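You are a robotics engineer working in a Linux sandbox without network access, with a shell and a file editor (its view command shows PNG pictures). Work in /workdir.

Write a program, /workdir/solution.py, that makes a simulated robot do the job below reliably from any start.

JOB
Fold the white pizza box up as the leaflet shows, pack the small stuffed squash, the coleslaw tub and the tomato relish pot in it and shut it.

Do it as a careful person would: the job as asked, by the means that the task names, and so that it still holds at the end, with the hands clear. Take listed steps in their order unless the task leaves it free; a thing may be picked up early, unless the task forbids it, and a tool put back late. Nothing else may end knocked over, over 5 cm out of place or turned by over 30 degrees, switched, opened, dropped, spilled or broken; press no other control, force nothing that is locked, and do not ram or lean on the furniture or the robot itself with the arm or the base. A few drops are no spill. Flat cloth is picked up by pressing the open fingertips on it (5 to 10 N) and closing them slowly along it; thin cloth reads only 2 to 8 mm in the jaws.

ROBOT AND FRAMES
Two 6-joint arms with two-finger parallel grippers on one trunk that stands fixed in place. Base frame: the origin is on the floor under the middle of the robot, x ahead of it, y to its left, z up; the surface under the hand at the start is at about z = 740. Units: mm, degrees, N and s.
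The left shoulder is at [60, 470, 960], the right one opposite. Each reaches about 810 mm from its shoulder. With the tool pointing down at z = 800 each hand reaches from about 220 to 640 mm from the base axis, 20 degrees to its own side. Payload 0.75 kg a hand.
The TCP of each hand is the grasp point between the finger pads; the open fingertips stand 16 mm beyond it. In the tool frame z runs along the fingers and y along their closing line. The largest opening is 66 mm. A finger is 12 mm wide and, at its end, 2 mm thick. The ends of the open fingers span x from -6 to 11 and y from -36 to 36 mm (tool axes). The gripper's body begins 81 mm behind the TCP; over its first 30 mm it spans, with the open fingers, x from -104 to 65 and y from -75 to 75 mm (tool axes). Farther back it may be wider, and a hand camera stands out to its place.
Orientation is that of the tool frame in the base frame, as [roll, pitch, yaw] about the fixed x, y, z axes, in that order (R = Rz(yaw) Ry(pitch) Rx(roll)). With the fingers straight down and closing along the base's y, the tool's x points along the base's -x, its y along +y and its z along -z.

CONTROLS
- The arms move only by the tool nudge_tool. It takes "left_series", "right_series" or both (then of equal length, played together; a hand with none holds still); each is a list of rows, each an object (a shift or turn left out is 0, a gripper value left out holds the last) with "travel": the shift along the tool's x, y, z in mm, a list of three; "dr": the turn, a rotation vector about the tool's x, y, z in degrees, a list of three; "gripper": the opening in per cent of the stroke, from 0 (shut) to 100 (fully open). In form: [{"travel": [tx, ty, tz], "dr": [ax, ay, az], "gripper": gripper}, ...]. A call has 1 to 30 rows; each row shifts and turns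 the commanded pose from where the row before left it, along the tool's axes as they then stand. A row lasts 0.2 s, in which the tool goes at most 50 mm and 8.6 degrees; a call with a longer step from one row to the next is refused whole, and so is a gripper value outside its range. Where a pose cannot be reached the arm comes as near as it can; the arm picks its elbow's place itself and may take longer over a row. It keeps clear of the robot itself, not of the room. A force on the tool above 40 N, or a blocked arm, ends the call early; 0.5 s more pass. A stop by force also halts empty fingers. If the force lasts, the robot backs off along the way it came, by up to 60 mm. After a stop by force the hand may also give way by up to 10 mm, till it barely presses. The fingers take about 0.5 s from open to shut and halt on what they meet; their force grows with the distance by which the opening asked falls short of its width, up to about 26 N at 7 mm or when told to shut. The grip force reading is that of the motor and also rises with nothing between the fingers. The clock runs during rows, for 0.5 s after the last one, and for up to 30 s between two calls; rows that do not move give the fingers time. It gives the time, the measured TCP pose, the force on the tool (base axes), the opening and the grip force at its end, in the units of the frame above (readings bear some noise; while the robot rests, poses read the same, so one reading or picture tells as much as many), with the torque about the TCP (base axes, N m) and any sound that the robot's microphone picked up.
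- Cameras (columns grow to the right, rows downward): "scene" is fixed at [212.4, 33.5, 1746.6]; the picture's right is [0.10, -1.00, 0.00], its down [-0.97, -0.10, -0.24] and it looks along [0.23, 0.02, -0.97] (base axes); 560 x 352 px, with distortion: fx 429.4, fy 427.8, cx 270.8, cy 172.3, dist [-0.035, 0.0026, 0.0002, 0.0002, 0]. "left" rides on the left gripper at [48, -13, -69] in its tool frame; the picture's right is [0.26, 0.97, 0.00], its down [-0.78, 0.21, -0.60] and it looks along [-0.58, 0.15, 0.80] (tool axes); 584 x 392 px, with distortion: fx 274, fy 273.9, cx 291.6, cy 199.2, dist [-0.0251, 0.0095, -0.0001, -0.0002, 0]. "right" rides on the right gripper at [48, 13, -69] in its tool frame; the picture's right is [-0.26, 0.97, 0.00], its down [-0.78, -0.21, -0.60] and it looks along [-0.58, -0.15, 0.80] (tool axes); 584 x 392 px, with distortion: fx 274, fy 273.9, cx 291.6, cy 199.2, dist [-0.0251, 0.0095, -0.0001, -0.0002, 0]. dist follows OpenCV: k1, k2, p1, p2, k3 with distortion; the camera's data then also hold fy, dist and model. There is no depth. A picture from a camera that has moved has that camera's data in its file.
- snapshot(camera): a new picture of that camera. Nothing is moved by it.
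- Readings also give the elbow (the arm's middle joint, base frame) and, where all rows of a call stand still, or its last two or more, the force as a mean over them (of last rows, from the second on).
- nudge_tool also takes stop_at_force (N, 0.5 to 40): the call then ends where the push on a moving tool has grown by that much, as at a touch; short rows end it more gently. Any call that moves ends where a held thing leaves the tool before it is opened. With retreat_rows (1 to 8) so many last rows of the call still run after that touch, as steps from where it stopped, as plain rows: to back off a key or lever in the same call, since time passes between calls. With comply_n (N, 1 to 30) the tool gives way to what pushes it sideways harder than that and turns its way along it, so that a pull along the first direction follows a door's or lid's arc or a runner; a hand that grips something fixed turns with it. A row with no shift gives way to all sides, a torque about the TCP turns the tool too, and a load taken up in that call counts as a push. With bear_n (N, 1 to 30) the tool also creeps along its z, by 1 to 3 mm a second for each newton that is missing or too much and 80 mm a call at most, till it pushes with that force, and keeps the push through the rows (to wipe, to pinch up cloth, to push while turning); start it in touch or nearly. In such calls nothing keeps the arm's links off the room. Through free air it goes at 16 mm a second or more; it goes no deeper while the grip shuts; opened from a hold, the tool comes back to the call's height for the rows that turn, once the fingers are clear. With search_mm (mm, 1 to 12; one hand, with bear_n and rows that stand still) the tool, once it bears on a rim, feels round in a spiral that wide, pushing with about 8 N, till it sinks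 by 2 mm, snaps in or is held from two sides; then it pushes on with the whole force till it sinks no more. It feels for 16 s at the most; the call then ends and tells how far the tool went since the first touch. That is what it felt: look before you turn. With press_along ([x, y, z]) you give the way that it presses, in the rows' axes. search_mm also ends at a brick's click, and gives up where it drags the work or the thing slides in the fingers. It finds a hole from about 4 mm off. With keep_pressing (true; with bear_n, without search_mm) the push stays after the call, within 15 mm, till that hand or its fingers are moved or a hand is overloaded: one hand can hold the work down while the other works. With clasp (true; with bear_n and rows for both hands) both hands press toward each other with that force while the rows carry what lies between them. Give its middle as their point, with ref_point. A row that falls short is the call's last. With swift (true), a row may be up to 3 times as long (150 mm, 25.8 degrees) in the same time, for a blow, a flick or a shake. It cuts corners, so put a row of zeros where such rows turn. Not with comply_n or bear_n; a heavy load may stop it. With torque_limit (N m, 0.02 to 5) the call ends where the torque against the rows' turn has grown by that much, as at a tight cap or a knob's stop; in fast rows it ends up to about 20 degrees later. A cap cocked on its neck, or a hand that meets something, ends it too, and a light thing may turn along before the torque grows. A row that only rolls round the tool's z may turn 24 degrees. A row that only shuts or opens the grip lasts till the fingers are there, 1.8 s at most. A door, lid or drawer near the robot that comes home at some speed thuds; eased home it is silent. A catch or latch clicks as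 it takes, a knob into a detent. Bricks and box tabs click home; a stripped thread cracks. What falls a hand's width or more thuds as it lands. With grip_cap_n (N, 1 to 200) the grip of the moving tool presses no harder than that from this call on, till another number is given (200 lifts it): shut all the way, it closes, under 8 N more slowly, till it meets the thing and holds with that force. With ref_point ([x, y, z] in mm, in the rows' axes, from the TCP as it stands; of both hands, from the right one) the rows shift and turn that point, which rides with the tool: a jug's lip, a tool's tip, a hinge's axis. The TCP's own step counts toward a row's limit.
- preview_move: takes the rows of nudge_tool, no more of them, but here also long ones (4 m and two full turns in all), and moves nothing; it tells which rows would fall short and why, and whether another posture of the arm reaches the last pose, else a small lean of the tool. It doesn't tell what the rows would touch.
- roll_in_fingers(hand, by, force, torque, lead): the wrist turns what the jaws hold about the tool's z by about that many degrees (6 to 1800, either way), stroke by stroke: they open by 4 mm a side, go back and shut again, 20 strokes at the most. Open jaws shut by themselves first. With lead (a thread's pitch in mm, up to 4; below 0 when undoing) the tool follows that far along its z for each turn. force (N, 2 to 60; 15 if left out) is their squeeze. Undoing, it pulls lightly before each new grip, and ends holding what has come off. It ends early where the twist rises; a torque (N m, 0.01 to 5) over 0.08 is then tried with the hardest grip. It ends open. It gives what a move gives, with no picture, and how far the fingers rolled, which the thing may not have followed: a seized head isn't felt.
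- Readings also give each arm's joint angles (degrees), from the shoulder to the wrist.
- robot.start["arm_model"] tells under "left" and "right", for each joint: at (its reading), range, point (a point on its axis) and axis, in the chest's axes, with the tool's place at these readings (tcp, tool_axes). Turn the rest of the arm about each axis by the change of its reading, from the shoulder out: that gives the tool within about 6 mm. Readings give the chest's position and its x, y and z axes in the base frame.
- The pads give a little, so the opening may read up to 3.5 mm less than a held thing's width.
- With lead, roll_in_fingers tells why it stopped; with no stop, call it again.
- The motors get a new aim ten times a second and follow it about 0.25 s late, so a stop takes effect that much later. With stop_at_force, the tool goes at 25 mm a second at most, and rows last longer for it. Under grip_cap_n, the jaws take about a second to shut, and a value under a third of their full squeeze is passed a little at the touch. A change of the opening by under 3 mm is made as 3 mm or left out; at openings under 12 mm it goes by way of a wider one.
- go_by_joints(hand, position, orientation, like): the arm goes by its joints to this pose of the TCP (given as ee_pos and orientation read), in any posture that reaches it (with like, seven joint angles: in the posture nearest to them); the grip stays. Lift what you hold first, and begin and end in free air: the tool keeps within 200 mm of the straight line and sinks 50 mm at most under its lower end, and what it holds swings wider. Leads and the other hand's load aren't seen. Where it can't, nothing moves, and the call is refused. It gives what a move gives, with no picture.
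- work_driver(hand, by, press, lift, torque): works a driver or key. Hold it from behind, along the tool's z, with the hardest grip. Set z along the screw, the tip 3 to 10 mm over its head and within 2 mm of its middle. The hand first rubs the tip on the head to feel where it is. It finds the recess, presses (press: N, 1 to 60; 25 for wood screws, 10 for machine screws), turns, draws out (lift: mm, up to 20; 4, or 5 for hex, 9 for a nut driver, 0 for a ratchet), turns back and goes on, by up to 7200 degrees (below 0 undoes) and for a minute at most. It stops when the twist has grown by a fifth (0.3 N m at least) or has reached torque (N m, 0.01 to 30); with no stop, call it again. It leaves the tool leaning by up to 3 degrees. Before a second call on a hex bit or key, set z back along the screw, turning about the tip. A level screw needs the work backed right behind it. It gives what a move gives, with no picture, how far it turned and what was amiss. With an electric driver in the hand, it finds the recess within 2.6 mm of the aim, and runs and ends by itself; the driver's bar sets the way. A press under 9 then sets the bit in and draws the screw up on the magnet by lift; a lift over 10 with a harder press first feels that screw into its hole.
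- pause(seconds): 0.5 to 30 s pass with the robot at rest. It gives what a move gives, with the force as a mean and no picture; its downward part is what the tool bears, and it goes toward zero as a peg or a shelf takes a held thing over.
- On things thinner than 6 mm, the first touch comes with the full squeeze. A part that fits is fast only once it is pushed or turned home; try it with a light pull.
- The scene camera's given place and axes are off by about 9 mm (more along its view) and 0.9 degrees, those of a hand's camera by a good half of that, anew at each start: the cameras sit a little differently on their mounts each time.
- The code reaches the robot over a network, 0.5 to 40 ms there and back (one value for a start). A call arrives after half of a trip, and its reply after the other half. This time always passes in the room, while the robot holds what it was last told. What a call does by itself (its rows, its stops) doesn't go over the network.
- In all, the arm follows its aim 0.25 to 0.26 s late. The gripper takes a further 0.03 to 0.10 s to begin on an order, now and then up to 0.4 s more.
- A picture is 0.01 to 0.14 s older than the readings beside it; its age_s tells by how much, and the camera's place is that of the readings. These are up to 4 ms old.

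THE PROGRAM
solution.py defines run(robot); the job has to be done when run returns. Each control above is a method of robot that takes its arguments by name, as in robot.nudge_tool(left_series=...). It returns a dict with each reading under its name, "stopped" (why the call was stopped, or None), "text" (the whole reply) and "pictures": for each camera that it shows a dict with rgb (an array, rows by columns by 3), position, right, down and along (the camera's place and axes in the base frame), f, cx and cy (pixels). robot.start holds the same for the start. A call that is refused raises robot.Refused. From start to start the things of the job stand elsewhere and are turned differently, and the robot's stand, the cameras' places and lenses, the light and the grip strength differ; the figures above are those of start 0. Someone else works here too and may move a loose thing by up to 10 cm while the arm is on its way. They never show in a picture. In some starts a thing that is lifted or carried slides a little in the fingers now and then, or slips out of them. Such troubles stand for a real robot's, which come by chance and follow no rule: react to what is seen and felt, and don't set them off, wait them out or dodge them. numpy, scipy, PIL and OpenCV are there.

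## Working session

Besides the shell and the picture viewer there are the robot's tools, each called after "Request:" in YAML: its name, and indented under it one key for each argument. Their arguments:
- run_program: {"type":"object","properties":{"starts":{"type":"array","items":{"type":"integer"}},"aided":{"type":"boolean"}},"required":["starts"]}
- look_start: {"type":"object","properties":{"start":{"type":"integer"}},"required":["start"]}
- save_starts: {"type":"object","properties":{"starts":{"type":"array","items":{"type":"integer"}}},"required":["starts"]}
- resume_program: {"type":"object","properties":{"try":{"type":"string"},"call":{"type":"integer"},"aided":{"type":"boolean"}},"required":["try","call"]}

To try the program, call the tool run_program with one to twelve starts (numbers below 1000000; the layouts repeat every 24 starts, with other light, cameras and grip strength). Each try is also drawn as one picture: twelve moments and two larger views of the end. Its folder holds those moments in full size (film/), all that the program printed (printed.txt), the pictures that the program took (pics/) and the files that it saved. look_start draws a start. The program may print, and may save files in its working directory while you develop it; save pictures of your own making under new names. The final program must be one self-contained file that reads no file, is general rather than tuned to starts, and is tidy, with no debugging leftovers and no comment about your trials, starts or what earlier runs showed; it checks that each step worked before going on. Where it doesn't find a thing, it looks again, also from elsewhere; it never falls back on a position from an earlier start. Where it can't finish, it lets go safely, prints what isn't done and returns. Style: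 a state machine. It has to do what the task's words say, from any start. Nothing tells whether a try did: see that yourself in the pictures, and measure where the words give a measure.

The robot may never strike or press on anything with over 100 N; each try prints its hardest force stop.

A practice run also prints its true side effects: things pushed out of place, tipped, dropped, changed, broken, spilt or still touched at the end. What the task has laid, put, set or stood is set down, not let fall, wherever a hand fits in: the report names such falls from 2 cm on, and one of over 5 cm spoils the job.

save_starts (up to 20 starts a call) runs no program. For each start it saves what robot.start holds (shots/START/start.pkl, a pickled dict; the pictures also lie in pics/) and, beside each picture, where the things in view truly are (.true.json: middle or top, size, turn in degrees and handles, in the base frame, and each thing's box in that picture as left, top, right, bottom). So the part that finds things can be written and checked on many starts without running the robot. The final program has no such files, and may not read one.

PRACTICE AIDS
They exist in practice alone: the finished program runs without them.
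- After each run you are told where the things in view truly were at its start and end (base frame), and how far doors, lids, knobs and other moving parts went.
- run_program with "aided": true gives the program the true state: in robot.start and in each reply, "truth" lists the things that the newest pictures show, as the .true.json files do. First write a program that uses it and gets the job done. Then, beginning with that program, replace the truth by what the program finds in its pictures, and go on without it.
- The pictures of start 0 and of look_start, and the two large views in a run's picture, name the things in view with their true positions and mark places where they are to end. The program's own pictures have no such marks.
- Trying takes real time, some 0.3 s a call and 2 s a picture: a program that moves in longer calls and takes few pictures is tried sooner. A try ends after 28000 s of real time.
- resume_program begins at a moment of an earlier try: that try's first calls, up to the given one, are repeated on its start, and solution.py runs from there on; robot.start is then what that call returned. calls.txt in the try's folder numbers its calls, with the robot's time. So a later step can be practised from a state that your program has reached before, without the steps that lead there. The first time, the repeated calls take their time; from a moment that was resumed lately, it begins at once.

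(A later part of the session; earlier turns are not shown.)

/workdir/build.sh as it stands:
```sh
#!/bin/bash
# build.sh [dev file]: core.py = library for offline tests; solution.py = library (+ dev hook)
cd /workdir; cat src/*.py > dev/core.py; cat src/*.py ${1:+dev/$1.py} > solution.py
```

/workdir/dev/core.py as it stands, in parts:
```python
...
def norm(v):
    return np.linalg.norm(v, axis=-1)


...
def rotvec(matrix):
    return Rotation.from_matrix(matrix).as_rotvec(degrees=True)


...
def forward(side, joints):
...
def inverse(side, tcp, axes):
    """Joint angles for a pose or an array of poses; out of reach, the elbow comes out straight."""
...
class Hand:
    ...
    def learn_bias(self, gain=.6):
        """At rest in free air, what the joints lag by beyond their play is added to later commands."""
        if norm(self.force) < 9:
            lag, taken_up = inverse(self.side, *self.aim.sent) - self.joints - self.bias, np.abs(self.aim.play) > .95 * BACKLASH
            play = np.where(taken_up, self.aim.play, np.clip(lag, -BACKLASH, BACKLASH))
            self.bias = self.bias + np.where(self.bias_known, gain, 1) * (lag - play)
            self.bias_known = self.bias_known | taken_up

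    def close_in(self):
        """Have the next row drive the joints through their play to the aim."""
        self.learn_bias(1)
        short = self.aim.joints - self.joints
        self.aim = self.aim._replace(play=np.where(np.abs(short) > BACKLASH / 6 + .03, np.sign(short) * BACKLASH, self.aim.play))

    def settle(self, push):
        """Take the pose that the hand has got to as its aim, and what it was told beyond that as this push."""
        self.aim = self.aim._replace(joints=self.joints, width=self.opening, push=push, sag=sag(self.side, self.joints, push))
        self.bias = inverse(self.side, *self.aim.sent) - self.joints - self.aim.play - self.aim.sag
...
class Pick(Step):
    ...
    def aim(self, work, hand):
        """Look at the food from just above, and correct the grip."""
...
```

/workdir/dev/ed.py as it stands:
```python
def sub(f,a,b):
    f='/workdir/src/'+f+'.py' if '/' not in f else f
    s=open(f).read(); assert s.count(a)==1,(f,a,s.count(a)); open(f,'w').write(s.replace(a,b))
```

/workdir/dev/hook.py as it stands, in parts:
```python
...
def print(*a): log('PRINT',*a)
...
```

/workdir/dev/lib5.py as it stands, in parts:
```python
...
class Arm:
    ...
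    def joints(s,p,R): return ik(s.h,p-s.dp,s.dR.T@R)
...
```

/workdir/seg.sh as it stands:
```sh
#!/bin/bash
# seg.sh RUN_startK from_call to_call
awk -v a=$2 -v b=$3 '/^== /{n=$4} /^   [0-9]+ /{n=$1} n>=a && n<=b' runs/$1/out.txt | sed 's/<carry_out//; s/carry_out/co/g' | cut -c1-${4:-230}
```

```bash
cd /workdir; cat > dev/jl.py <<'E'
import sys,numpy as np
np.set_printoptions(precision=1,suppress=True,linewidth=250,formatter={'float':lambda v:'%6.1f'%v})
run,a,b=sys.argv[1],int(sys.argv[2]),int(sys.argv[3]); side=int(sys.argv[4]) if len(sys.argv)>4 else 1
for l in open(f'/workdir/runs/{run}/joints.txt'):
    p=l.split(); n=int(p[0])
    if a<=n<=b and int(p[1])==side:
        v=np.array(p[4:37],float); aim,sent,j,play,sag=v[:30].reshape(5,6)
        print(n,p[3],'aim',aim,'sent-aim',sent-aim,'j-aim',j-aim,'lag',sent-j,p[-1][:22])
E
python3 dev/jl.py 105_start89 478 521; python3 dev/jl.py 105_start89 636 670
```

```text
478 0 aim [  14.5   31.4  107.6    0.5   42.7   24.3] sent-aim [  -0.3   -4.6   -0.2   -1.3    6.2    0.7] j-aim [  -0.1   -0.1    0.0   -0.5    0.1   -0.4] lag [  -0.2   -4.6   -0.2   -0.8    6.1    1.1] straighten:1607<carry_
479 1 aim [  15.0   20.9  105.0    0.4   55.9   24.9] sent-aim [  -0.3   -5.9   -2.0   -1.1    6.5    0.7] j-aim [  -0.3   -1.1    1.7   -0.1   -1.2   -0.2] lag [   0.0   -4.8   -3.6   -1.0    7.7    0.9] withdraw:1341<carry_ou
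481 1 aim [ -13.7  -13.1  114.5    0.5   80.3  -13.1] sent-aim [  -0.1   -5.2   -2.2   -1.0    7.2    0.8] j-aim [  -1.3   -3.4    5.3    0.1   -1.3   -0.5] lag [   1.2   -1.8   -7.5   -1.1    8.5    1.3] park:436<enlist
498 1 aim [  41.4    5.2  126.5    0.1   49.7  -39.5] sent-aim [   1.0   -1.8   -5.4   -1.3    7.6    1.1] j-aim [   0.8    2.5   -1.6   -0.4   -1.3    0.7] lag [   0.1   -4.3   -3.7   -0.8    8.9    0.4] travel:430<approach
500 1 aim [  40.9   20.1  127.9    0.5   33.4  -39.9] sent-aim [   0.2   -3.3   -4.4   -0.8    8.4    0.7] j-aim [   0.4    2.8   -3.1   -0.2    1.1    0.3] lag [  -0.2   -6.1   -1.2   -0.6    7.3    0.4] home_in:408<lift
501 0 aim [  40.9   20.1  127.9    0.5   33.4  -39.9] sent-aim [  -0.2   -7.4   -1.2   -0.6    7.3    0.4] j-aim [  -0.0    0.2   -0.4    0.4   -0.9   -0.6] lag [  -0.2   -7.6   -0.9   -1.0    8.2    1.0] home_in:412<lift
502 0 aim [  40.9   20.1  127.9    0.5   33.4  -39.9] sent-aim [  -0.2   -7.6   -0.9   -1.2    8.6    1.3] j-aim [  -0.0   -0.1    0.0   -0.3    0.2    0.6] lag [  -0.2   -7.5   -0.9   -0.8    8.3    0.7] home_in:412<lift
503 0 aim [  38.2   21.7  124.9    0.5   34.9  -42.6] sent-aim [  -0.2   -6.3   -1.7   -1.2    8.6    1.0] j-aim [   0.5   -0.5    0.2   -0.2    0.4    1.1] lag [  -0.7   -5.8   -1.9   -1.0    8.1   -0.1] lift:1888<carry_out
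504 0 aim [  52.6   31.8   85.8  -12.6   88.8  -24.5] sent-aim [   0.1   -6.3   -1.7   -1.2    8.6    1.3] j-aim [  -0.1   -3.6    3.3   -0.5    0.3    1.4] lag [   0.2   -2.7   -5.0   -0.6    8.3   -0.2] lift:1891<carry_out
506 0 aim [  45.8   21.1  109.4   -9.0   63.0  -29.4] sent-aim [  -0.2   -7.6   -0.9   -1.0    8.2    1.0] j-aim [   1.4   -2.3    1.8   -0.9    0.2    2.0] lag [  -1.6   -5.3   -2.6   -0.1    7.9   -1.0] lift:1895<carry_out
507 0 aim [  48.3   19.5  112.2   -8.5   62.2  -27.1] sent-aim [   0.1   -7.6   -0.9   -1.0    8.2    1.3] j-aim [  -0.0   -2.4    1.8   -1.1    0.9    2.3] lag [   0.1   -5.2   -2.6    0.2    7.3   -1.0] lift:1896<carry_out
508 1 aim [  42.0   -1.7  120.6    0.3   62.6  -38.5] sent-aim [  -0.2   -7.6   -0.9   -1.0    8.2    1.0] j-aim [  -0.2   -4.2    4.7   -0.5   -0.8    0.9] lag [   0.0   -3.5   -5.5   -0.5    9.0    0.1] withdraw:1341<lift
510 1 aim [ -26.6   34.0  124.3   68.9   83.5  -68.2] sent-aim [  -0.1   -3.8   -4.5   -0.7    8.7    0.4] j-aim [   0.1    4.3   -5.0   -0.3    7.2   -5.8] lag [  -0.1   -8.1    0.5   -0.3    1.4    6.2] travel:430<lean_over
511 1 aim [ -20.8   35.1  125.7   74.6   80.7  -70.0] sent-aim [   0.2   -6.4   -0.7   -0.5    4.3    3.9] j-aim [   0.4    3.2   -2.3    0.2    4.0   -3.2] lag [  -0.2   -9.5    1.7   -0.6    0.4    7.1] home_in:408<lean_over
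512 0 aim [ -20.8   35.1  125.7   74.6   80.7  -70.0] sent-aim [  -0.5  -10.9    1.7   -0.8    0.4    7.4] j-aim [  -0.3   -1.2    0.8    0.8   -0.3   -0.1] lag [  -0.2   -9.6    0.9   -1.6    0.6    7.5] home_in:412<lean_over
513 0 aim [ -20.8   35.1  125.7   74.6   80.7  -70.0] sent-aim [   0.1   -8.3    0.1   -1.6    1.0    7.5] j-aim [   0.1   -0.1   -0.4    0.0   -0.1    0.0] lag [   0.0   -8.2    0.5   -1.6    1.2    7.5] home_in:412<lean_over
514 1 aim [ -11.3   37.5  126.2   84.2   77.3  -72.3] sent-aim [   0.1   -8.3    0.8   -1.4    0.6    7.2] j-aim [   0.2   -0.3   -0.7    0.2    0.7    0.6] lag [  -0.1   -7.9    1.5   -1.6   -0.1    6.5] lean_over:1906<carry_o
515 1 aim [  22.5   17.1  114.0   87.5   50.3  -31.3] sent-aim [  -0.0   -9.4    0.5   -1.7    0.2    7.1] j-aim [  -0.6   -4.0    4.9    6.0    1.3   -4.0] lag [   0.5   -5.4   -4.4   -7.7   -1.1   11.1] lean_over:1907<carry_o
516 0 aim [  21.9   17.9  115.0   88.6   50.6  -33.7] sent-aim [  -0.2   -5.1   -0.9   -5.9   -0.7    9.2] j-aim [  -0.1   -0.8    1.5    1.4   -0.0   -0.5] lag [  -0.1   -4.3   -2.4   -7.3   -0.7    9.7] lean_over:1909<carry_o
518 0 aim [  44.8   43.8   60.3    7.7   67.7   52.6] sent-aim [   0.3   -5.7   -2.4   -5.3   -0.2    9.5] j-aim [   0.1   -5.1    3.7   -4.3   -7.1    8.8] lag [   0.2   -0.6   -6.1   -0.9    7.0    0.7] lean_over:1914<carry_o
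520 0 aim [  -2.4   14.2  127.7   86.2   75.0  -49.5] sent-aim [   0.0   -7.0   -1.6   -5.3   -0.2    9.5] j-aim [  -0.1    0.2    0.6   -2.2   -0.7    0.2] lag [   0.1   -7.2   -2.2   -3.1    0.5    9.3] lean_over:1916<carry_o
521 1 aim [ -13.4  -13.3  114.7    0.1   80.1  -12.8] sent-aim [   0.0   -7.0   -2.4   -5.3   -0.6    9.5] j-aim [  -1.6   -5.5    6.0   -3.5   -8.8    8.0] lag [   1.6   -1.5   -8.5   -1.8    8.3    1.5] park:436<carry_out
638 1 aim [   7.5    4.2  104.3   25.7   82.0  -22.4] sent-aim [   1.1   -2.1   -6.6   -3.9    4.2    4.9] j-aim [   0.4   -1.0    0.8   -2.7   -3.2    1.2] lag [   0.7   -1.1   -7.3   -1.2    7.4    3.6] travel:430<approach
644 1 aim [  10.2   -8.5  146.1   71.6   37.0  -79.8] sent-aim [   0.8   -2.8   -6.2   -2.3    5.7    4.4] j-aim [   0.5    4.3   -2.6    9.1    4.2  -10.8] lag [   0.3   -7.1   -3.6  -11.4    1.5   15.2] home_in:408<carry_out
645 0 aim [  10.2   -8.5  146.1   71.6   37.0  -79.8] sent-aim [   0.0   -7.1   -3.6  -11.6    1.5   15.2] j-aim [  -0.3    0.1    0.6    3.8   -1.6   -3.2] lag [   0.4   -7.2   -4.2  -15.4    3.1   18.4] home_in:412<carry_out
646 0 aim [  10.2   -8.5  146.1   71.6   37.0  -79.8] sent-aim [   0.7   -7.2   -5.0  -15.4    3.5   18.4] j-aim [   0.1   -0.6    0.2   -1.7   -0.8    2.0] lag [   0.6   -6.6   -5.2  -13.7    4.4   16.5] home_in:412<carry_out
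647 0 aim [  18.7   -8.5  144.9   73.4   31.8  -74.4] sent-aim [   1.7   -6.6   -5.0  -15.1    3.4   18.4] j-aim [   1.5   -0.8    0.1    0.6   -0.2    0.3] lag [   0.2   -5.7   -5.0  -15.7    3.6   18.1] both:1963<lay_in
648 0 aim [  20.5   13.8  116.4   53.5   36.8  -49.8] sent-aim [   2.4   -5.9   -5.0  -15.1    3.7   18.4] j-aim [   2.1   -2.4   -0.4   -7.2   -1.8    9.1] lag [   0.3   -3.4   -4.5   -7.9    5.5    9.4] both:1963<lay_in
649 0 aim [  21.1   16.3  113.0   50.2   38.2  -45.4] sent-aim [   2.8   -5.9   -5.0  -15.0    3.7   18.4] j-aim [   2.4   -2.5   -0.5   -7.5   -2.0    9.7] lag [   0.4   -3.4   -4.5   -7.5    5.7    8.7] both:1963<lay_in
650 0 aim [  21.7   18.9  109.6   47.4   39.7  -41.4] sent-aim [   3.2   -5.9   -5.0  -14.9    3.7   18.4] j-aim [   2.9   -2.7   -0.6   -8.8   -2.0   11.1] lag [   0.3   -3.2   -4.4   -6.1    5.8    7.3] both:1963<lay_in
651 0 aim [  22.2   21.4  106.2   44.8   41.4  -37.7] sent-aim [   3.6   -5.9   -5.0  -14.8    3.8   18.4] j-aim [   3.5   -2.9   -0.5   -9.5   -2.4   12.2] lag [   0.1   -2.9   -4.5   -5.3    6.1    6.2] both:1963<lay_in
652 0 aim [  22.3   24.6  102.0   42.0   43.9  -34.0] sent-aim [   3.7   -5.9   -5.0  -14.8    3.7   18.4] j-aim [   3.5   -3.0   -0.6  -10.0   -2.5   12.7] lag [   0.2   -2.9   -4.4   -4.8    6.2    5.7] both:1963<lay_in
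653 0 aim [  22.3   27.8   97.8   39.6   46.5  -30.6] sent-aim [   3.8   -5.9   -5.0  -14.8    3.7   18.4] j-aim [   3.6   -3.0   -0.7  -10.7   -2.5   13.4] lag [   0.2   -2.8   -4.2   -4.1    6.2    5.0] both:1963<lay_in
654 0 aim [  22.3   30.8   94.1   37.6   49.0  -27.8] sent-aim [   3.8   -5.9   -5.0  -14.7    3.7   18.4] j-aim [   3.6   -3.0   -1.2  -11.4   -2.0   14.3] lag [   0.2   -2.9   -3.7   -3.4    5.7    4.2] both:1963<bring_down
655 0 aim [  22.4   33.3   91.2   36.0   51.3  -25.5] sent-aim [   3.8   -5.9   -5.0  -14.7    3.7   18.4] j-aim [   3.6   -3.1   -1.0  -11.6   -2.4   14.5] lag [   0.2   -2.8   -4.0   -3.1    6.1    4.0] both:1963<bring_down
656 0 aim [  22.4   35.8   88.4   34.7   53.5  -23.4] sent-aim [   3.8   -5.9   -5.0  -14.7    3.7   18.4] j-aim [   3.8   -3.0   -1.4  -12.3   -2.1   15.3] lag [   0.1   -2.9   -3.6   -2.4    5.7    3.1] both:1963<bring_down
657 0 aim [  24.0   36.3   88.3   28.2   50.5  -18.0] sent-aim [   3.9   -5.9   -5.0  -14.7    3.3   18.4] j-aim [   3.8   -2.9   -1.6  -12.0   -2.5   15.7] lag [   0.1   -3.0   -3.5   -2.7    5.8    2.7] both:1963<bring_down
658 0 aim [  25.7   35.9   87.7   19.8   49.7  -10.4] sent-aim [   3.9   -6.5   -5.0  -14.6    3.2   18.4] j-aim [   3.7   -2.4   -1.6  -12.8   -2.6   17.0] lag [   0.2   -4.1   -3.5   -1.8    5.8    1.4] both:1963<bring_down
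659 0 aim [  27.6   35.8   86.8   11.3   50.0   -2.6] sent-aim [   3.9   -6.6   -5.1  -14.6    3.4   18.4] j-aim [   3.7   -2.5   -0.8  -13.4   -3.2   18.1] lag [   0.2   -4.1   -4.3   -1.2    6.6    0.3] both:1963<bring_down
660 0 aim [  27.5   38.4   84.0   11.1   52.0   -2.3] sent-aim [   3.8   -5.9   -5.1  -14.6    3.6   18.4] j-aim [   3.8   -3.2   -1.4  -13.9   -2.6   18.6] lag [   0.0   -2.7   -3.6   -0.7    6.2   -0.2] both:1963<bring_down
661 0 aim [  27.4   40.9   81.4   11.0   53.7   -2.0] sent-aim [   3.7   -5.9   -5.1  -14.6    3.6   18.4] j-aim [   3.8   -3.3   -1.3  -13.9   -2.9   18.6] lag [  -0.1   -2.6   -3.8   -0.7    6.4   -0.2] both:1963<bring_down
662 0 aim [  27.3   43.3   78.9   10.9   55.4   -1.8] sent-aim [   3.7   -5.9   -5.1  -14.6    3.6   18.4] j-aim [   3.8   -3.2   -1.6  -13.8   -2.5   18.4] lag [  -0.1   -2.7   -3.5   -0.8    6.1   -0.0] both:1963<bring_down
663 0 aim [  27.3   45.6   76.6   10.8   56.9   -1.6] sent-aim [   3.7   -5.9   -5.1  -14.6    3.5   18.4] j-aim [   3.8   -3.0   -2.0  -13.7   -2.3   18.3] lag [  -0.1   -2.9   -3.0   -0.9    5.9    0.1] both:1963<bring_down
664 0 aim [  27.2   47.4   74.9   10.8   58.1   -1.4] sent-aim [   3.7   -5.9   -5.1  -14.6    3.5   18.4] j-aim [   3.8   -3.0   -2.2  -13.6   -2.3   18.3] lag [  -0.1   -2.9   -2.9   -0.9    5.8    0.1] both:1963<bring_down
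665 0 aim [  24.5   40.3   73.7   10.0   66.8   -2.4] sent-aim [   0.4   -7.2   -5.0  -15.4    3.5   18.4] j-aim [   0.2   -4.0   -0.1  -14.3   -3.5   18.4] lag [   0.2   -3.2   -4.9   -1.0    7.0    0.1] leave:2013<carry_out
667 1 aim [  24.5   37.3   71.1    9.6   72.3   -1.4] sent-aim [   0.4   -7.2   -5.0  -15.4    3.5   18.4] j-aim [   0.2   -4.7    1.7  -14.6   -3.8   18.6] lag [   0.1   -2.5   -6.7   -0.8    7.3   -0.1] leave:2016<carry_out
669 1 aim [  40.3    7.0   95.1   -5.9   87.5  -35.1] sent-aim [   0.5   -4.4   -5.2   -6.6    5.4    7.0] j-aim [   0.1   -3.7    2.2   -5.7   -2.2    8.5] lag [   0.4   -0.6   -7.4   -0.9    7.6   -1.5] travel:430<decide
```

```bash
cd /workdir; python3 dev/jl.py 105_start89 0 480 | awk '$2==1' | sed 's/aim \[[^]]*\] sent-aim \[[^]]*\] j-aim \[[^]]*\]//' | awk 'NR%1==0' | cut -c1-100 | head -90
```

```text
1 1  lag [   0.9   -0.8   -0.4   -1.5    0.1    1.2] park:436<see_from_abov
3 1  lag [   0.0    0.6   -0.4   -0.5    0.1    0.3] travel:430<calibrate
5 1  lag [   0.1    0.5   -0.3    0.1    0.1    0.5] travel:430<calibrate
7 1  lag [   0.1    0.5   -0.6   -0.5    0.0   -0.0] travel:430<calibrate
9 1  lag [  -0.0   -1.0    0.3   -0.2   -0.2    0.1] travel:430<calibrate
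11 1  lag [   0.0    0.4    0.3   -0.4   -0.4    0.1] travel:430<calibrate
13 1  lag [   0.1    0.8   -0.8   -0.1    0.5    0.2] travel:430<calibrate
15 1  lag [   0.6   -0.8   -0.3   -1.1    0.4    0.9] travel:430<look_behind
17 1  lag [   0.8   -1.0   -0.0   -1.1    0.1    0.7] park:436<see_from_abov
19 1  lag [  -0.0    0.7   -0.5   -0.5    0.2    0.7] travel:430<approach
21 1  lag [  -0.0    0.5    0.4   -0.5   -0.3    0.2] carry:1069<g
24 1  lag [   0.1   -0.7   -0.7   -1.3    0.4    0.9] withdraw:1341<carry
26 1  lag [   0.1    0.3   -0.4   -0.7    0.0    0.1] travel:430<approach
28 1  lag [  -0.2    0.6   -1.0   -0.3    0.7    0.0] home_in:408<land
38 1  lag [  -0.1   -1.4   -1.7   -0.4    2.0   -0.1] withdraw:1341<carry_ou
40 1  lag [  -0.1    0.3   -2.2   -0.6    2.1   -0.0] travel:430<approach
42 1  lag [  -0.2   -0.0   -1.3   -0.5    1.7   -0.0] home_in:408<land
54 1  lag [  -0.1   -1.6   -1.7   -0.7    1.9    0.5] withdraw:1341<carry_ou
56 1  lag [   0.2   -1.6   -1.1   -0.7    1.8    0.5] travel:430<approach
58 1  lag [   0.1   -1.4   -0.2   -0.8    1.4    0.3] home_in:408<land
69 1  lag [  -0.1   -1.5   -2.1   -0.6    2.1   -0.0] withdraw:1341<carry_ou
71 1  lag [   0.1   -1.7   -1.0   -0.6    1.7    0.3] travel:430<approach
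73 1  lag [   0.0   -1.0    0.2   -0.7    0.8    0.2] home_in:408<land
85 1  lag [   0.0   -1.5   -1.3   -0.6    1.5    0.0] withdraw:1341<carry_ou
87 1  lag [  -0.0    0.1   -1.6   -0.7    1.8    0.3] travel:430<approach
89 1  lag [   0.0   -0.2   -0.5   -0.5    1.0    0.2] home_in:408<carry
90 1  lag [   0.1   -0.2   -0.5   -0.7    1.4    0.3] carry:1090<g
93 1  lag [   0.0   -1.8   -1.5   -0.8    1.8    0.4] withdraw:1341<carry
95 1  lag [   0.1   -1.6   -0.6   -0.8    1.7    0.7] travel:430<approach
97 1  lag [   0.1   -0.5   -0.2   -0.7    1.8    0.3] home_in:408<land
108 1  lag [   0.1   -1.5   -1.7   -0.7    2.3    0.3] withdraw:1341<carry_ou
110 1  lag [   0.1   -0.3   -0.6   -0.3    1.8    0.3] travel:430<approach
112 1  lag [   0.0   -0.6    0.1   -0.5    1.5   -0.0] home_in:408<land
123 1  lag [   0.0   -1.5   -1.4   -0.8    2.2    0.5] withdraw:1341<carry_ou
125 1  lag [  -0.3   -0.2   -1.4   -0.3    2.0   -0.3] travel:430<approach
127 1  lag [  -0.4   -0.6   -0.8   -0.6    1.5    0.0] home_in:408<land
138 1  lag [  -0.2   -1.7   -1.9   -0.4    2.8   -0.0] withdraw:1341<carry_ou
140 1  lag [  -0.4   -0.3   -2.0   -0.3    2.6   -0.1] travel:430<approach
142 1  lag [  -0.3   -0.8   -1.1   -0.6    2.0    0.0] home_in:408<land
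153 1  lag [   0.0   -2.0   -1.8   -1.0    2.8    0.3] withdraw:1341<carry_ou
155 1  lag [  -0.1   -0.7   -1.5   -0.5    2.0    0.5] travel:430<approach
157 1  lag [  -0.3   -0.8   -0.4   -0.2    1.8   -0.3] home_in:408<carry_out
164 1  lag [  -0.2   -0.3   -1.9   -0.4    2.5   -0.0] withdraw:1341<carry_ou
166 1  lag [  -0.2   -1.9   -1.0   -0.6    2.7   -0.2] travel:430<approach
168 1  lag [  -0.5   -1.2   -0.4   -0.6    2.3   -0.5] home_in:408<carry_out
175 1  lag [  -0.1   -1.8   -1.1   -0.8    2.8    0.1] withdraw:1341<carry_ou
177 1  lag [  -0.1    0.0   -2.7   -0.9    2.8   -0.2] travel:430<approach
179 1  lag [   0.2   -0.6   -0.7   -1.3    1.7    0.2] home_in:408<carry_out
184 1  lag [  -0.3   -2.0   -1.4   -0.7    2.3   -0.3] withdraw:1341<carry_ou
186 1  lag [   0.1   -0.0   -2.7   -0.7    2.6    0.1] travel:430<approach
188 1  lag [  -0.0   -0.3   -1.6   -0.8    2.2    0.1] home_in:408<carry
189 1  lag [  -0.0   -0.5   -0.8   -0.8    1.6    0.0] carry:1090<g
192 1  lag [  -0.1   -1.5   -2.5   -0.6    2.5   -0.1] withdraw:1341<carry
194 1  lag [   0.1   -0.3   -1.5   -0.6    2.3    0.6] travel:430<approach
196 1  lag [  -0.2   -0.5   -0.6   -0.6    1.7    0.0] home_in:408<carry_out
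202 1  lag [  -0.1   -1.8   -2.0   -0.5    2.5    0.2] withdraw:1341<carry_ou
204 1  lag [  -0.2   -1.8   -1.1   -0.3    2.5   -0.2] travel:430<approach
206 1  lag [   0.0   -0.6   -1.2   -0.6    2.4   -0.1] home_in:408<land
217 1  lag [  -0.1   -1.7   -1.7   -0.5    2.2    0.0] withdraw:1341<carry_ou
219 1  lag [   0.2   -0.8   -2.0   -0.8    2.9   -0.1] travel:430<find
221 1  lag [  -0.4   -0.2   -1.7   -0.1    2.1   -0.3] travel:430<approach
223 1  lag [  -0.2   -0.4   -1.1   -0.3    2.0   -0.3] home_in:408<land
234 1  lag [   0.0   -1.8   -1.5   -0.3    2.1   -0.0] withdraw:1341<carry_ou
236 1  lag [   0.3   -1.3   -1.5   -1.1    2.7    0.4] travel:430<find
238 1  lag [  -0.3   -0.1   -1.5   -0.1    1.8   -0.2] travel:430<approach
240 1  lag [  -0.3   -0.6    0.1    0.0    1.3   -0.3] home_in:408<land
250 1  lag [   0.2   -1.6   -1.6   -0.5    2.2    0.3] withdraw:1341<carry_ou
252 1  lag [   0.0   -0.3   -1.3   -0.5    1.8    0.2] travel:430<approach
254 1  lag [  -0.3   -0.5    0.0   -0.3    1.6   -0.5] home_in:408<land
266 1  lag [   0.0   -2.0   -1.4   -0.4    2.0    0.2] withdraw:1341<carry_ou
268 1  lag [  -0.3   -1.9   -0.7   -0.1    1.8   -0.4] travel:430<approach
270 1  lag [  -0.0   -0.7   -0.8   -0.7    2.0    0.0] home_in:408<land
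282 1  lag [   0.0   -1.8   -1.5   -0.7    2.2    0.4] withdraw:1341<carry_ou
284 1  lag [  -0.1   -0.4   -1.6   -0.6    2.3    0.5] travel:430<approach
286 1  lag [  -0.1   -0.8   -0.9   -0.6    2.2   -0.3] home_in:408<land
296 1  lag [  -0.2   -1.8   -1.9   -0.4    2.5    0.1] withdraw:1341<carry_ou
298 1  lag [  -0.1   -0.1   -1.9   -0.6    2.7    0.1] travel:430<approach
300 1  lag [  -0.2   -0.9   -0.1   -0.7    1.7   -0.2] home_in:408<land
317 1  lag [   0.3   -1.9   -2.6   -0.9    3.7    0.7] withdraw:1341<carry_ou
319 1  lag [  -0.2   -0.6   -1.8   -0.3    2.7   -0.7] travel:430<approach
321 1  lag [  -0.3   -1.1   -0.7    0.2    2.4   -1.1] home_in:408<push_up
336 1  lag [  -0.1   -2.0   -2.7   -0.8    3.7    0.1] withdraw:1341<carry_ou
338 1  lag [   0.2   -1.4   -2.0   -1.3    3.2    0.6] travel:430<approach
340 1  lag [  -0.1   -1.8   -0.3   -1.1    2.7    0.4] home_in:408<carry_out
347 1  lag [  -0.1   -2.7   -1.5   -0.8    3.7    0.3] withdraw:1341<carry_ou
349 1  lag [   0.1   -1.1   -1.9   -0.9    2.7    0.5] travel:430<approach
351 1  lag [   0.1   -1.5   -0.1   -1.4    2.0    0.5] home_in:408<carry_out
358 1  lag [  -0.0   -1.1   -2.2   -0.8    3.0    0.2] withdraw:1341<carry_ou
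361 1  lag [   0.3   -2.7   -1.4   -1.0    3.9    0.8] travel:430<approach
363 1  lag [  -0.2   -1.8   -1.1   -0.6    3.8    0.4] home_in:408<carry
```

```bash
cd /workdir; ./build.sh hook; cat > dev/cr.py <<'E'
import sys,glob,numpy as np
from core import *
np.set_printoptions(precision=1,suppress=True,linewidth=250,formatter={'float':lambda v:'%5.1f'%v})
for d in sorted(glob.glob(f'/workdir/runs/{sys.argv[1]}_start*')):
    out=[]
    rows=[]
    for l in open(d+'/joints.txt'):
        p=l.split(); n=int(p[0])
        if int(p[1])==1 and p[3]=='1' and p[2]=='1' and 'travel' in p[-1]:
            v=np.array(p[4:37],float); aim,sent,j,play,sag=v[:30].reshape(5,6)
            a,A=forward(1,sent); b,B=forward(1,j+play)
            rows.append((n,a-b,rotvec(A@B.T)))
    idx=np.linspace(0,len(rows)-1,7).astype(int)[1:]
    print(d.split('_')[-1],*['%d%s%.1f'%(rows[i][0],rows[i][1],norm(rows[i][2])) for i in idx])
E
cd dev; python3 cr.py 105; python3 cr.py 104 2>/dev/null | head -14
```

```text
start75 33[ -0.1   0.1   5.8]0.4 141[  0.3  -1.5  -1.7]0.6 220[  4.8  -1.3  -3.1]0.3 311[  3.6  -1.4  -9.4]0.4 441[  0.7  -0.0   1.5]0.7 632[  1.9  -0.4   4.4]0.7
start76 33[  2.4   1.1   7.7]0.6 155[  3.0   3.4   7.1]0.7 246[  2.9   2.0   1.3]0.4 375[  1.2  -1.4   7.6]1.2 488[  2.7  -1.6  14.5]0.6 633[ -1.4  -5.0  15.4]0.4
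start79 35[  0.3   0.6   7.4]0.3 155[  0.9   1.8  11.6]0.4 246[  0.6   2.3   4.3]0.8 373[  2.2  -3.3   2.1]0.9 476[  0.8   2.0   9.8]0.7 739[  4.6   0.1  13.0]0.8
start80 62[  1.0   1.0  10.3]0.2 164[ -0.8   0.8  13.7]0.4 287[ -1.0   3.0  23.5]0.8 457[  2.2  -1.1   2.9]0.5 616[  3.5  -6.7   8.0]1.3 759[  2.9  -0.9   9.4]0.3
start81 48[ -1.3  -0.7  -4.2]0.2 176[  3.1   5.2  10.4]0.5 272[  1.2   1.0   5.4]0.6 425[  1.0   0.8   5.3]0.6 540[  2.8  -1.3   1.0]0.1 665[  0.7   1.7   4.6]0.7
start84 34[  0.3   0.5   9.0]0.7 159[  0.9  -2.0  14.1]0.4 258[ -1.8   1.6  16.9]0.6 406[  1.2  -4.6   8.7]0.8 522[  1.6  -1.2  12.8]0.4 669[  2.0   1.2  16.7]0.6
start85 26[ -0.4  -1.6  -1.4]0.4 135[  2.0  -3.6   4.7]0.7 232[ -1.4  -2.2   5.1]0.6 352[  2.5  -1.4   2.5]0.5 464[  3.9  -4.6   9.5]0.8 618[  1.5   0.0   6.9]0.4
start89 56[  2.5   1.2  16.4]0.9 194[  2.0  -1.4  14.9]0.6 338[  3.2  -0.5  23.2]1.3 498[  5.0   1.2  44.7]0.7 768[  3.7   1.7  41.0]0.8 914[  4.5   1.1  43.3]1.3
start90 34[  1.3  -2.6  -0.5]0.3 157[  3.6   0.0   3.5]0.3 255[  0.5   1.9   7.0]0.2 384[  0.3  -2.2   8.5]1.2 525[ -2.3  -4.1  17.6]1.3 643[  2.1  -1.6  17.7]0.7
start92 27[  1.7  -2.0   3.0]0.6 155[  0.8   0.7   0.4]0.8 247[  1.6  -0.2   7.0]0.6 367[  0.8  -4.0   6.0]1.2 494[ -0.9  -0.2  18.5]0.6 661[  1.9  -0.7  29.6]0.2
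start94 7[ -0.7   1.9   0.5]0.3 13[ -1.6  -2.1  -0.9]1.1 34[ -1.3  -0.6   6.0]0.2 56[  1.2  -0.1  -0.3]0.4 91[  1.6  -0.8   4.8]0.4 120[ -0.6   0.1   3.7]0.9
start95 26[  0.6  -2.0   3.9]0.8 158[  0.7  -3.4   6.2]0.7 229[ -0.8  -0.2  -0.2]0.5 376[  1.0   0.5   0.1]0.4 480[  2.1   2.0   8.6]0.6 663[  4.4   1.2  10.0]0.9
start22 733[  4.5   0.9   4.0]1.2 742[  3.9   2.8   4.1]0.8 750[  4.9  -0.5   2.0]0.3 750[  4.9  -0.5   2.0]0.3 782[  5.8   1.7   2.2]0.4 784[  4.8  -0.4   7.6]1.0
```

```bash
cd /workdir/dev; cat > _f.py <<'E'
from ed import sub
sub('b_arm','''            self.bias_known = self.bias_known | taken_up

''','''            self.bias_known = self.bias_known | taken_up
            self.shed_creep()

    def shed_creep(self):
        """To keep up a push, the robot shifts its command in height. That shift holds in any posture, unlike the joints' lag."""
        tcp, axes = forward(self.side, self.joints + self.bias)
        crept = Z * (tcp - self.reading[0])[2]
        self.bias = inverse(self.side, tcp - crept, axes) - self.joints
        self.aim = self.aim._replace(sent=(self.aim.sent[0] - crept, self.aim.sent[1]))

''')
E
python3 _f.py; cd ..; grep -n "LID_CREASES =" -A4 src/g_fold.py; ./seg.sh 105_start94 14 140 200 | grep -v "bend:\|rock:\|load:\|straighten\|home_in"
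```

```text
27:LID_CREASES = [*(Crease(wing, 40.2, (0, -25, 25), 41, 88, 5) for wing in WINGS.values()),
28-               Crease(FLAP, 40.5, (0, -45, 45), 95, 125, 0, (178, 27, 2))]
29-
30-
31-class Stroke(Step):
   15 travel:430<look_behind r e [-1.2 0.1 -4.0] tip [-60.4 -382.5 246.1] F [-1.1 2.5 -1.2] op 65.9/0 box 312,-291 -2
   17 park:436<see_from_above r e [-1.1 -0.2 2.4] tip [25.5 -248.4 252.4] F [3.8 -0.8 0.4] op 65.9/0 box 312,-291 -2
  LOOK 9 scene 94 0.66 blur 1.1 moved [-0.2 -0.0] 0.0 err [9.2 14.2] -0.2 rise -7.7 [-0.4 0.5] 0.8s
== raise_sides call 18 t 38 cpu 5 angles 
 STEP Stroke {'crease': 'fs', 'finger': -1, 'middle': array([101.5, 0.0, 2.8])} margin 16 at [309.5 -288.2] -2 cpu 0.0
   19 travel:430<approach r e [0.2 0.7 0.1] tip [91.9 3.7 77.6] F [-2.9 -2.4 0.5] op 65.9/0 box 312,-291 -2
  LOOK 10 right 85 0.95 blur 1.8 moved [0.6 1.0] 0.0 err [-2.0 3.7] 0.4 rise -0.3 [-0.2 0.0] 0.0s
  LOOK 11 right 48 0.92 blur 1.1 moved [-0.1 1.0] -0.1 err [-1.2 4.7] 0.3 rise 0.0 [0.2 -0.0] 0.0s
   32 withdraw:1341 r e [0.8 -0.6 -8.4] tip [86.6 3.8 79.6] F [-0.7 0.4 -2.7] op 65.9/0 box 307,-290 -2
  LOOK 12 right 85 0.97 blur 1.2 moved [-4.5 0.9] -0.3 err [-1.6 4.8] 0.0 rise -0.0 [-0.1 -0.0] fs 15(16)~1.8 ffe 0(0)~1.0 fbe 0(0)~5.0 0.3s
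== raise_sides call 33 t 58 cpu 6 angles fs=15
 CARRY Drag [0.0 -72.0 2.8] [305.6 -285.2] -2 -> [317.6 -285.2] -2
   34 travel:430<approach r e [0.7 0.2 -2.9] tip [-0.9 -66.9 79.8] F [3.3 1.7 -0.9] op 65.9/0 box 307,-290 -2
  LOOK 13 right 46 0.85 blur 1.6 moved [-1.3 -1.3] 0.0 err [-2.9 3.5] 0.1 rise 0.5 [-0.0 0.1] fbe 1(0)~0.9 0.2s
   36 carry:1069<g r e [1.8 0.2 -2.4] tip [-1.0 -68.3 8.4] F [1.4 0.3 0.3] op 65.9/0 box 307,-290 -2
   37 touch:1356<carry r e [1.5 0.1 0.3] tip [-1.4 -68.4 3.0] F [-0.8 -0.3 19.7] op 65.9/0 box 307,-290 -2
   38 carry:1072<g r e [-1.7 0.8 0.1] tip [-0.2 -68.4 2.9] F [-10.7 -3.9 19.6] op 65.9/0 box 316,-288 -2
   39 withdraw:1341<carry r e [-0.7 0.9 0.7] tip [1.1 -69.2 83.5] F [-0.1 0.1 -3.1] op 65.9/0 box 317,-287 -3
  LOOK 14 right 46 0.84 blur 1.7 moved [-3.0 1.0] -0.0 err [-2.6 2.8] 1.0 rise 0.1 [0.0 0.1] fbe 1(0)~0.9 0.2s
 STEP Stroke {'crease': 'fs', 'finger': -1, 'middle': array([101.5, 0.0, 2.8])} margin 17 at [314.6 -284.1] -2 cpu 0.4
   41 travel:430<approach r e [-1.0 -1.2 0.6] tip [90.5 3.3 78.6] F [-3.0 -2.1 -0.3] op 65.9/0 box 317,-287 -3
  LOOK 15 right 80 0.98 blur 2.1 moved [1.2 1.2] 0.0 err [-1.3 4.1] 1.0 rise -0.2 [-0.1 -0.0] 0.0s
  LOOK 16 right 51 0.95 blur 1.0 moved [0.2 1.3] -0.1 err [-1.1 5.4] 0.9 rise 0.1 [0.1 0.0] 0.0s
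  STOP stopped in row 3 (right hand): the force on the tool passed its limit at 40 N (the readings are from after the
   54 withdraw:1341 r e [-1.3 0.0 -3.2] tip [90.0 7.2 85.0] F [0.7 0.9 -2.9] op 65.9/0 box 307,-287 -3
  LOOK 17 right 63 0.90 blur 1.8 moved [-11.1 -0.3] -0.0 err [-2.2 5.4] 0.9 rise 0.4 [-0.0 -0.0] fs 23(25)~1.9 ffe 1(0)~1.1 fbe 1(0)~5.0 0.2s
== raise_sides call 55 t 86 cpu 6 angles fs=23
 CARRY Drag [0.0 -72.0 2.8] [305.1 -281.5] -2 -> [317.1 -281.5] -2
   56 travel:430<approach r e [-0.1 0.2 2.3] tip [-1.2 -66.3 85.1] F [2.5 1.6 -1.6] op 65.9/0 box 307,-287 -3
  LOOK 18 right 47 0.85 blur 1.6 moved [-1.0 -2.8] 0.1 err [-3.2 2.6] 1.0 rise 0.6 [-0.0 0.2] fbe 1(0)~1.1 0.2s
   58 carry:1069<g r e [-0.9 0.5 0.2] tip [-2.9 -68.9 11.0] F [0.8 0.8 2.2] op 65.9/0 box 307,-287 -3
   59 touch:1356<carry r e [-1.0 0.1 0.4] tip [-3.0 -69.3 3.1] F [-0.4 0.7 17.2] op 65.9/0 box 307,-287 -3
   60 carry:1072<g r e [-2.3 -0.2 -0.1] tip [-1.4 -68.8 2.7] F [-10.6 -3.6 19.7] op 65.9/0 box 317,-285 -3
   61 withdraw:1341<carry r e [1.1 1.7 1.1] tip [1.1 -67.8 83.9] F [0.2 0.4 -3.3] op 65.9/0 box 318,-284 -3
  LOOK 19 right 48 0.85 blur 1.4 moved [-2.0 0.2] 0.0 err [-3.0 2.6] 0.9 rise 0.5 [-0.0 0.1] fbe 1(0)~1.1 0.1s
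 STEP Stroke {'crease': 'fs', 'finger': -1, 'middle': array([101.5, 0.0, 2.8])} margin 17 at [315.1 -281.3] -2 cpu 0.4
   63 travel:430<approach r e [-0.7 -2.0 -3.3] tip [83.6 2.1 74.7] F [-3.6 -2.0 0.9] op 65.9/0 box 318,-284 -3
  LOOK 20 right 82 0.95 blur 1.4 moved [1.3 2.5] -0.0 err [-1.7 5.0] 0.8 rise 0.2 [0.1 -0.0] 0.0s
   66 touch:1356<land r e [-0.8 -0.6 0.3] tip [79.3 5.6 3.1] F [1.9 2.1 25.2] op 65.9/0 box 318,-284 -3
  LOOK 21 right 63 0.91 blur 0.9 moved [0.5 0.4] -0.0 err [-1.2 5.5] 0.8 rise 0.2 [0.1 -0.0] 0.0s
   75 withdraw:1341 r e [-0.3 -1.2 -3.1] tip [76.1 4.4 84.7] F [-0.7 -0.1 -2.4] op 65.9/0 box 317,-283 -3
  LOOK 22 right 58 0.93 blur 1.3 moved [-2.6 0.3] -0.9 err [-2.8 4.8] -0.1 rise -0.8 [0.0 0.1] fs 69(69)~0.5 ffe 1(0)~0.5 fbe 1(0)~5.0 0.3s
== raise_sides call 76 t 121 cpu 7 angles fs=69
 STEP Stroke {'crease': 'fs', 'finger': -1, 'middle': array([101.5, 0.0, 2.8])} margin 20 at [314.5 -278.1] -3 cpu 0.1
   77 travel:430<approach r e [-0.2 0.8 -1.0] tip [58.5 5.4 76.9] F [3.6 2.3 -0.7] op 65.9/0 box 317,-283 -3
  LOOK 23 right 68 0.91 blur 1.0 moved [0.2 -0.9] -0.0 err [-2.6 3.9] -0.1 rise -0.7 [0.0 -0.0] fbe 1(0)~5.0 0.1s
   80 touch:1356<land r e [-1.4 -1.4 -1.4] tip [51.5 2.3 1.5] F [3.7 1.4 17.3] op 65.9/0 box 317,-283 -3
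  LOOK 24 right 47 0.86 blur 0.8 moved [0.5 1.1] -0.0 err [-2.1 5.0] -0.1 rise -0.0 [-0.0 -0.0] fbe 1(0)~5.0 0.1s
   83 sweep:1595 r e [-2.0 -2.8 0.8] tip [50.9 3.2 3.3] F [3.8 0.8 19.3] op 49.6/0 fs=111 box 315,-284 -3
   84 sweep:1595 r e [-1.1 -2.9 0.8] tip [52.2 2.7 3.5] F [5.7 2.6 17.5] op 31.8/0 fs=136 ffe=-3 fbe=-3 box 315,-284 -3
   85 sweep:1595 r e [5.9 -2.4 4.1] tip [58.7 3.5 6.2] F [4.1 -0.4 22.2] op 24.1/8 fs=142 ffe=-11 fbe=-11 box 315,-284 -3
   87 sweep:1597 r e [2.0 -1.4 0.8] tip [57.3 4.4 3.6] F [2.7 0.0 11.3] op 55.9/0 fs=94 ffe=-6 fbe=-6 box 314,-284 -3
   89 withdraw:1341 r e [-0.0 -0.6 -3.4] tip [49.6 4.2 84.2] F [0.8 -0.2 -3.5] op 65.9/0 box 315,-283 -3
  LOOK 25 right 61 0.83 blur 1.2 moved [-2.7 -1.4] -0.1 err [-2.7 3.7] -0.2 rise -1.2 [-0.1 -0.1] fs 86(86)~0.4 ffe -5(-6)~0.8 fbe -9(-6)~5.0 0.3s
== raise_sides call 90 t 146 cpu 8 angles fs=86
 CARRY Drag [0.0 -72.0 2.8] [312.4 -279.2] -3 -> [396.4 -239.2] -3
   91 travel:430<approach r e [0.3 0.9 -0.6] tip [-2.7 -67.3 82.2] F [2.5 2.6 -1.5] op 65.9/0 box 315,-283 -3
  LOOK 26 right 43 0.82 blur 1.8 moved [-0.2 -0.6] 0.3 err [-2.9 3.0] 0.1 rise 0.1 [-0.1 -0.1] fbe -7(-6)~1.1 0.1s
   93 carry:1069<g r e [1.0 0.4 -1.0] tip [-1.8 -68.5 9.8] F [-0.1 0.4 0.8] op 65.9/0 box 315,-283 -3
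   94 touch:1356<carry r e [0.5 -0.3 -0.1] tip [-2.3 -69.2 2.7] F [0.6 0.2 16.6] op 65.9/0 box 315,-283 -3
   95 carry:1072<g r e [0.5 -3.8 0.4] tip [7.8 -61.8 3.2] F [-4.9 -6.7 12.3] op 65.5/0 box 386,-253 -1
   96 withdraw:1341<carry r e [-0.7 -2.6 -0.7] tip [5.6 -60.6 82.1] F [-0.2 0.2 -2.6] op 65.9/0 box 387,-253 -1
  LOOK 27 right 59 0.86 blur 1.6 moved [-11.9 -9.3] 2.6 err [-3.0 5.1] 0.4 rise -0.7 [0.0 -0.1] fbe -7(-6)~1.2 0.1s
 CARRY Drag [0.0 -72.0 2.8] [384.1 -247.8] -1 -> [396.1 -307.8] -1
   98 travel:430<approach r e [-0.2 0.0 -0.5] tip [-2.8 -66.9 82.2] F [4.8 2.6 -1.9] op 65.9/0 box 387,-253 -1
  LOOK 28 right 63 0.86 blur 1.4 moved [0.3 -0.3] -0.0 err [-2.7 4.8] 0.3 rise 0.4 [0.1 0.0] 0.1s
   100 carry:1069<g r e [-0.2 0.1 0.4] tip [-2.5 -67.1 11.2] F [0.9 0.0 1.9] op 65.9/0 box 387,-253 -1
   101 touch:1356<carry r e [-1.3 -0.9 0.2] tip [-3.7 -68.1 3.0] F [-4.8 -1.9 19.8] op 65.1/0 box 387,-253 -1
   102 carry:1072<g r e [2.6 -6.2 0.1] tip [6.4 -102.9 2.9] F [-0.4 -0.6 0.5] op 65.9/0 box 395,-283 -2
   103 withdraw:1341<carry r e [0.4 1.0 0.1] tip [4.0 -95.7 82.9] F [-0.3 0.2 -2.7] op 65.9/0 box 395,-283 -2
  LOOK 29 right 75 0.84 blur 0.8 moved [-2.8 29.0] -0.5 err [-1.6 4.1] 0.9 rise -0.1 [0.1 0.0] 0.1s
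 STEP Stroke {'crease': 'ns', 'finger': 1, 'middle': array([-101.5, 45.0, 2.8])} margin 8 at [393.6 -278.8] -1 cpu 0.8
   105 travel:430<approach r e [1.7 -0.3 -0.0] tip [-94.7 47.4 78.0] F [1.8 3.3 -1.4] op 65.9/0 ffe=-4 box 395,-283 -2
  LOOK 30 right 99 0.94 blur 0.8 moved [-1.4 -0.6] -0.1 err [-3.0 3.5] 0.8 rise -0.4 [-0.0 -0.1] 0.1s
  LOOK 31 right 53 0.84 blur 1.1 moved [0.2 0.2] 0.0 err [-2.8 3.7] 0.8 rise -0.1 [-0.1 -0.0] 0.0s
   118 withdraw:1341 r e [-0.6 0.8 2.0] tip [-87.7 48.7 89.9] F [0.5 -0.2 -1.8] op 65.9/0 box 394,-283 -2
  LOOK 32 right 93 0.91 blur 1.0 moved [-1.4 -0.2] 0.1 err [-3.2 3.5] 0.9 rise 0.0 [-0.0 0.1] ns 16(15)~1.2 nfe 0(0)~0.9 nbe 0(0)~5.0 0.3s
== raise_sides call 119 t 186 cpu 9 angles ns=16 fs=86
 STEP Stroke {'crease': 'ns', 'finger': 1, 'middle': array([-101.5, 45.0, 2.8])} margin 5 at [390.9 -279.4] -1 cpu 0.1
   120 travel:430<approach r e [-0.1 0.6 3.0] tip [-98.1 47.9 81.0] F [0.6 0.0 1.8] op 65.9/0 box 394,-283 -2
  LOOK 33 right 88 0.93 blur 0.9 moved [-0.3 0.1] -0.1 err [-3.5 3.5] 0.8 rise 0.3 [-0.0 0.0] nbe 0(0)~5.0 0.1s
   right hand out of reach, approached as far as the arm can: row 3 (row 3: the arm would meet the robot's body; short by 4.0 mm and 1.0 degrees)
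PRINT raise sides: a move fell short
   right hand out of reach, approached as far as the arm can: row 3 (row 3: the arm would meet the robot's body; short by 14.0 mm and 0.0 degrees)
== raise_sides call 125 t 192 cpu 10 angles ns=16 fs=86
 NOSTEP Stroke
PRINT raise sides: there is no room to work at the box
   126 let_go:447<run r e [-4.3 -4.1 -4.1] tip [-133.9 41.7 100.3] F [-0.2 0.4 -2.3] op 65.9/0 box 394,-283 -2
== raise_sides call 126 t 194 cpu 10 angles ns=16 fs=86
 NOSTEP Stroke
PRINT raise sides: there is no room to work at the box
   127 let_go:447<run r e [-2.6 -3.3 -3.9] tip [-135.9 42.6 200.3] F [-0.2 -0.0 -2.8] op 65.9/0 box 394,-283 -2
== raise_sides call 127 t 196 cpu 10 angles ns=16 fs=86
 NOSTEP Stroke
PRINT raise sides: there is no room to work at the box
   128 let_go:447<run r e [-2.0 -0.5 -3.4] tip [-139.1 45.5 300.6] F [0.2 0.8 -1.5] op 65.9/0 box 394,-283 -2
== raise_sides call 128 t 199 cpu 10 angles ns=16 fs=86
 NOSTEP Stroke
PRINT raise sides: there is no room to work at the box
== raise_sides call 128 t 199 cpu 10 angles ns=16 fs=86
 NOSTEP Stroke
PRINT raise sides: there is no room to work at the box
== raise_sides call 128 t 199 cpu 10 angles ns=16 fs=86
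 NOSTEP Stroke
PRINT raise sides: there is no room to work at the box
== raise_sides call 128 t 199 cpu 10 angles ns=16 fs=86
 NOSTEP Stroke
PRINT raise sides: there is no room to work at the box
== raise_sides call 128 t 199 cpu 10 angles ns=16 fs=86
 NOSTEP Stroke
PRINT raise sides: there is no room to work at the box
PRINT Not done: the job got no further than 'raise sides'.
END call 128 t 199 cpu 10 ns=15 fs=85
```

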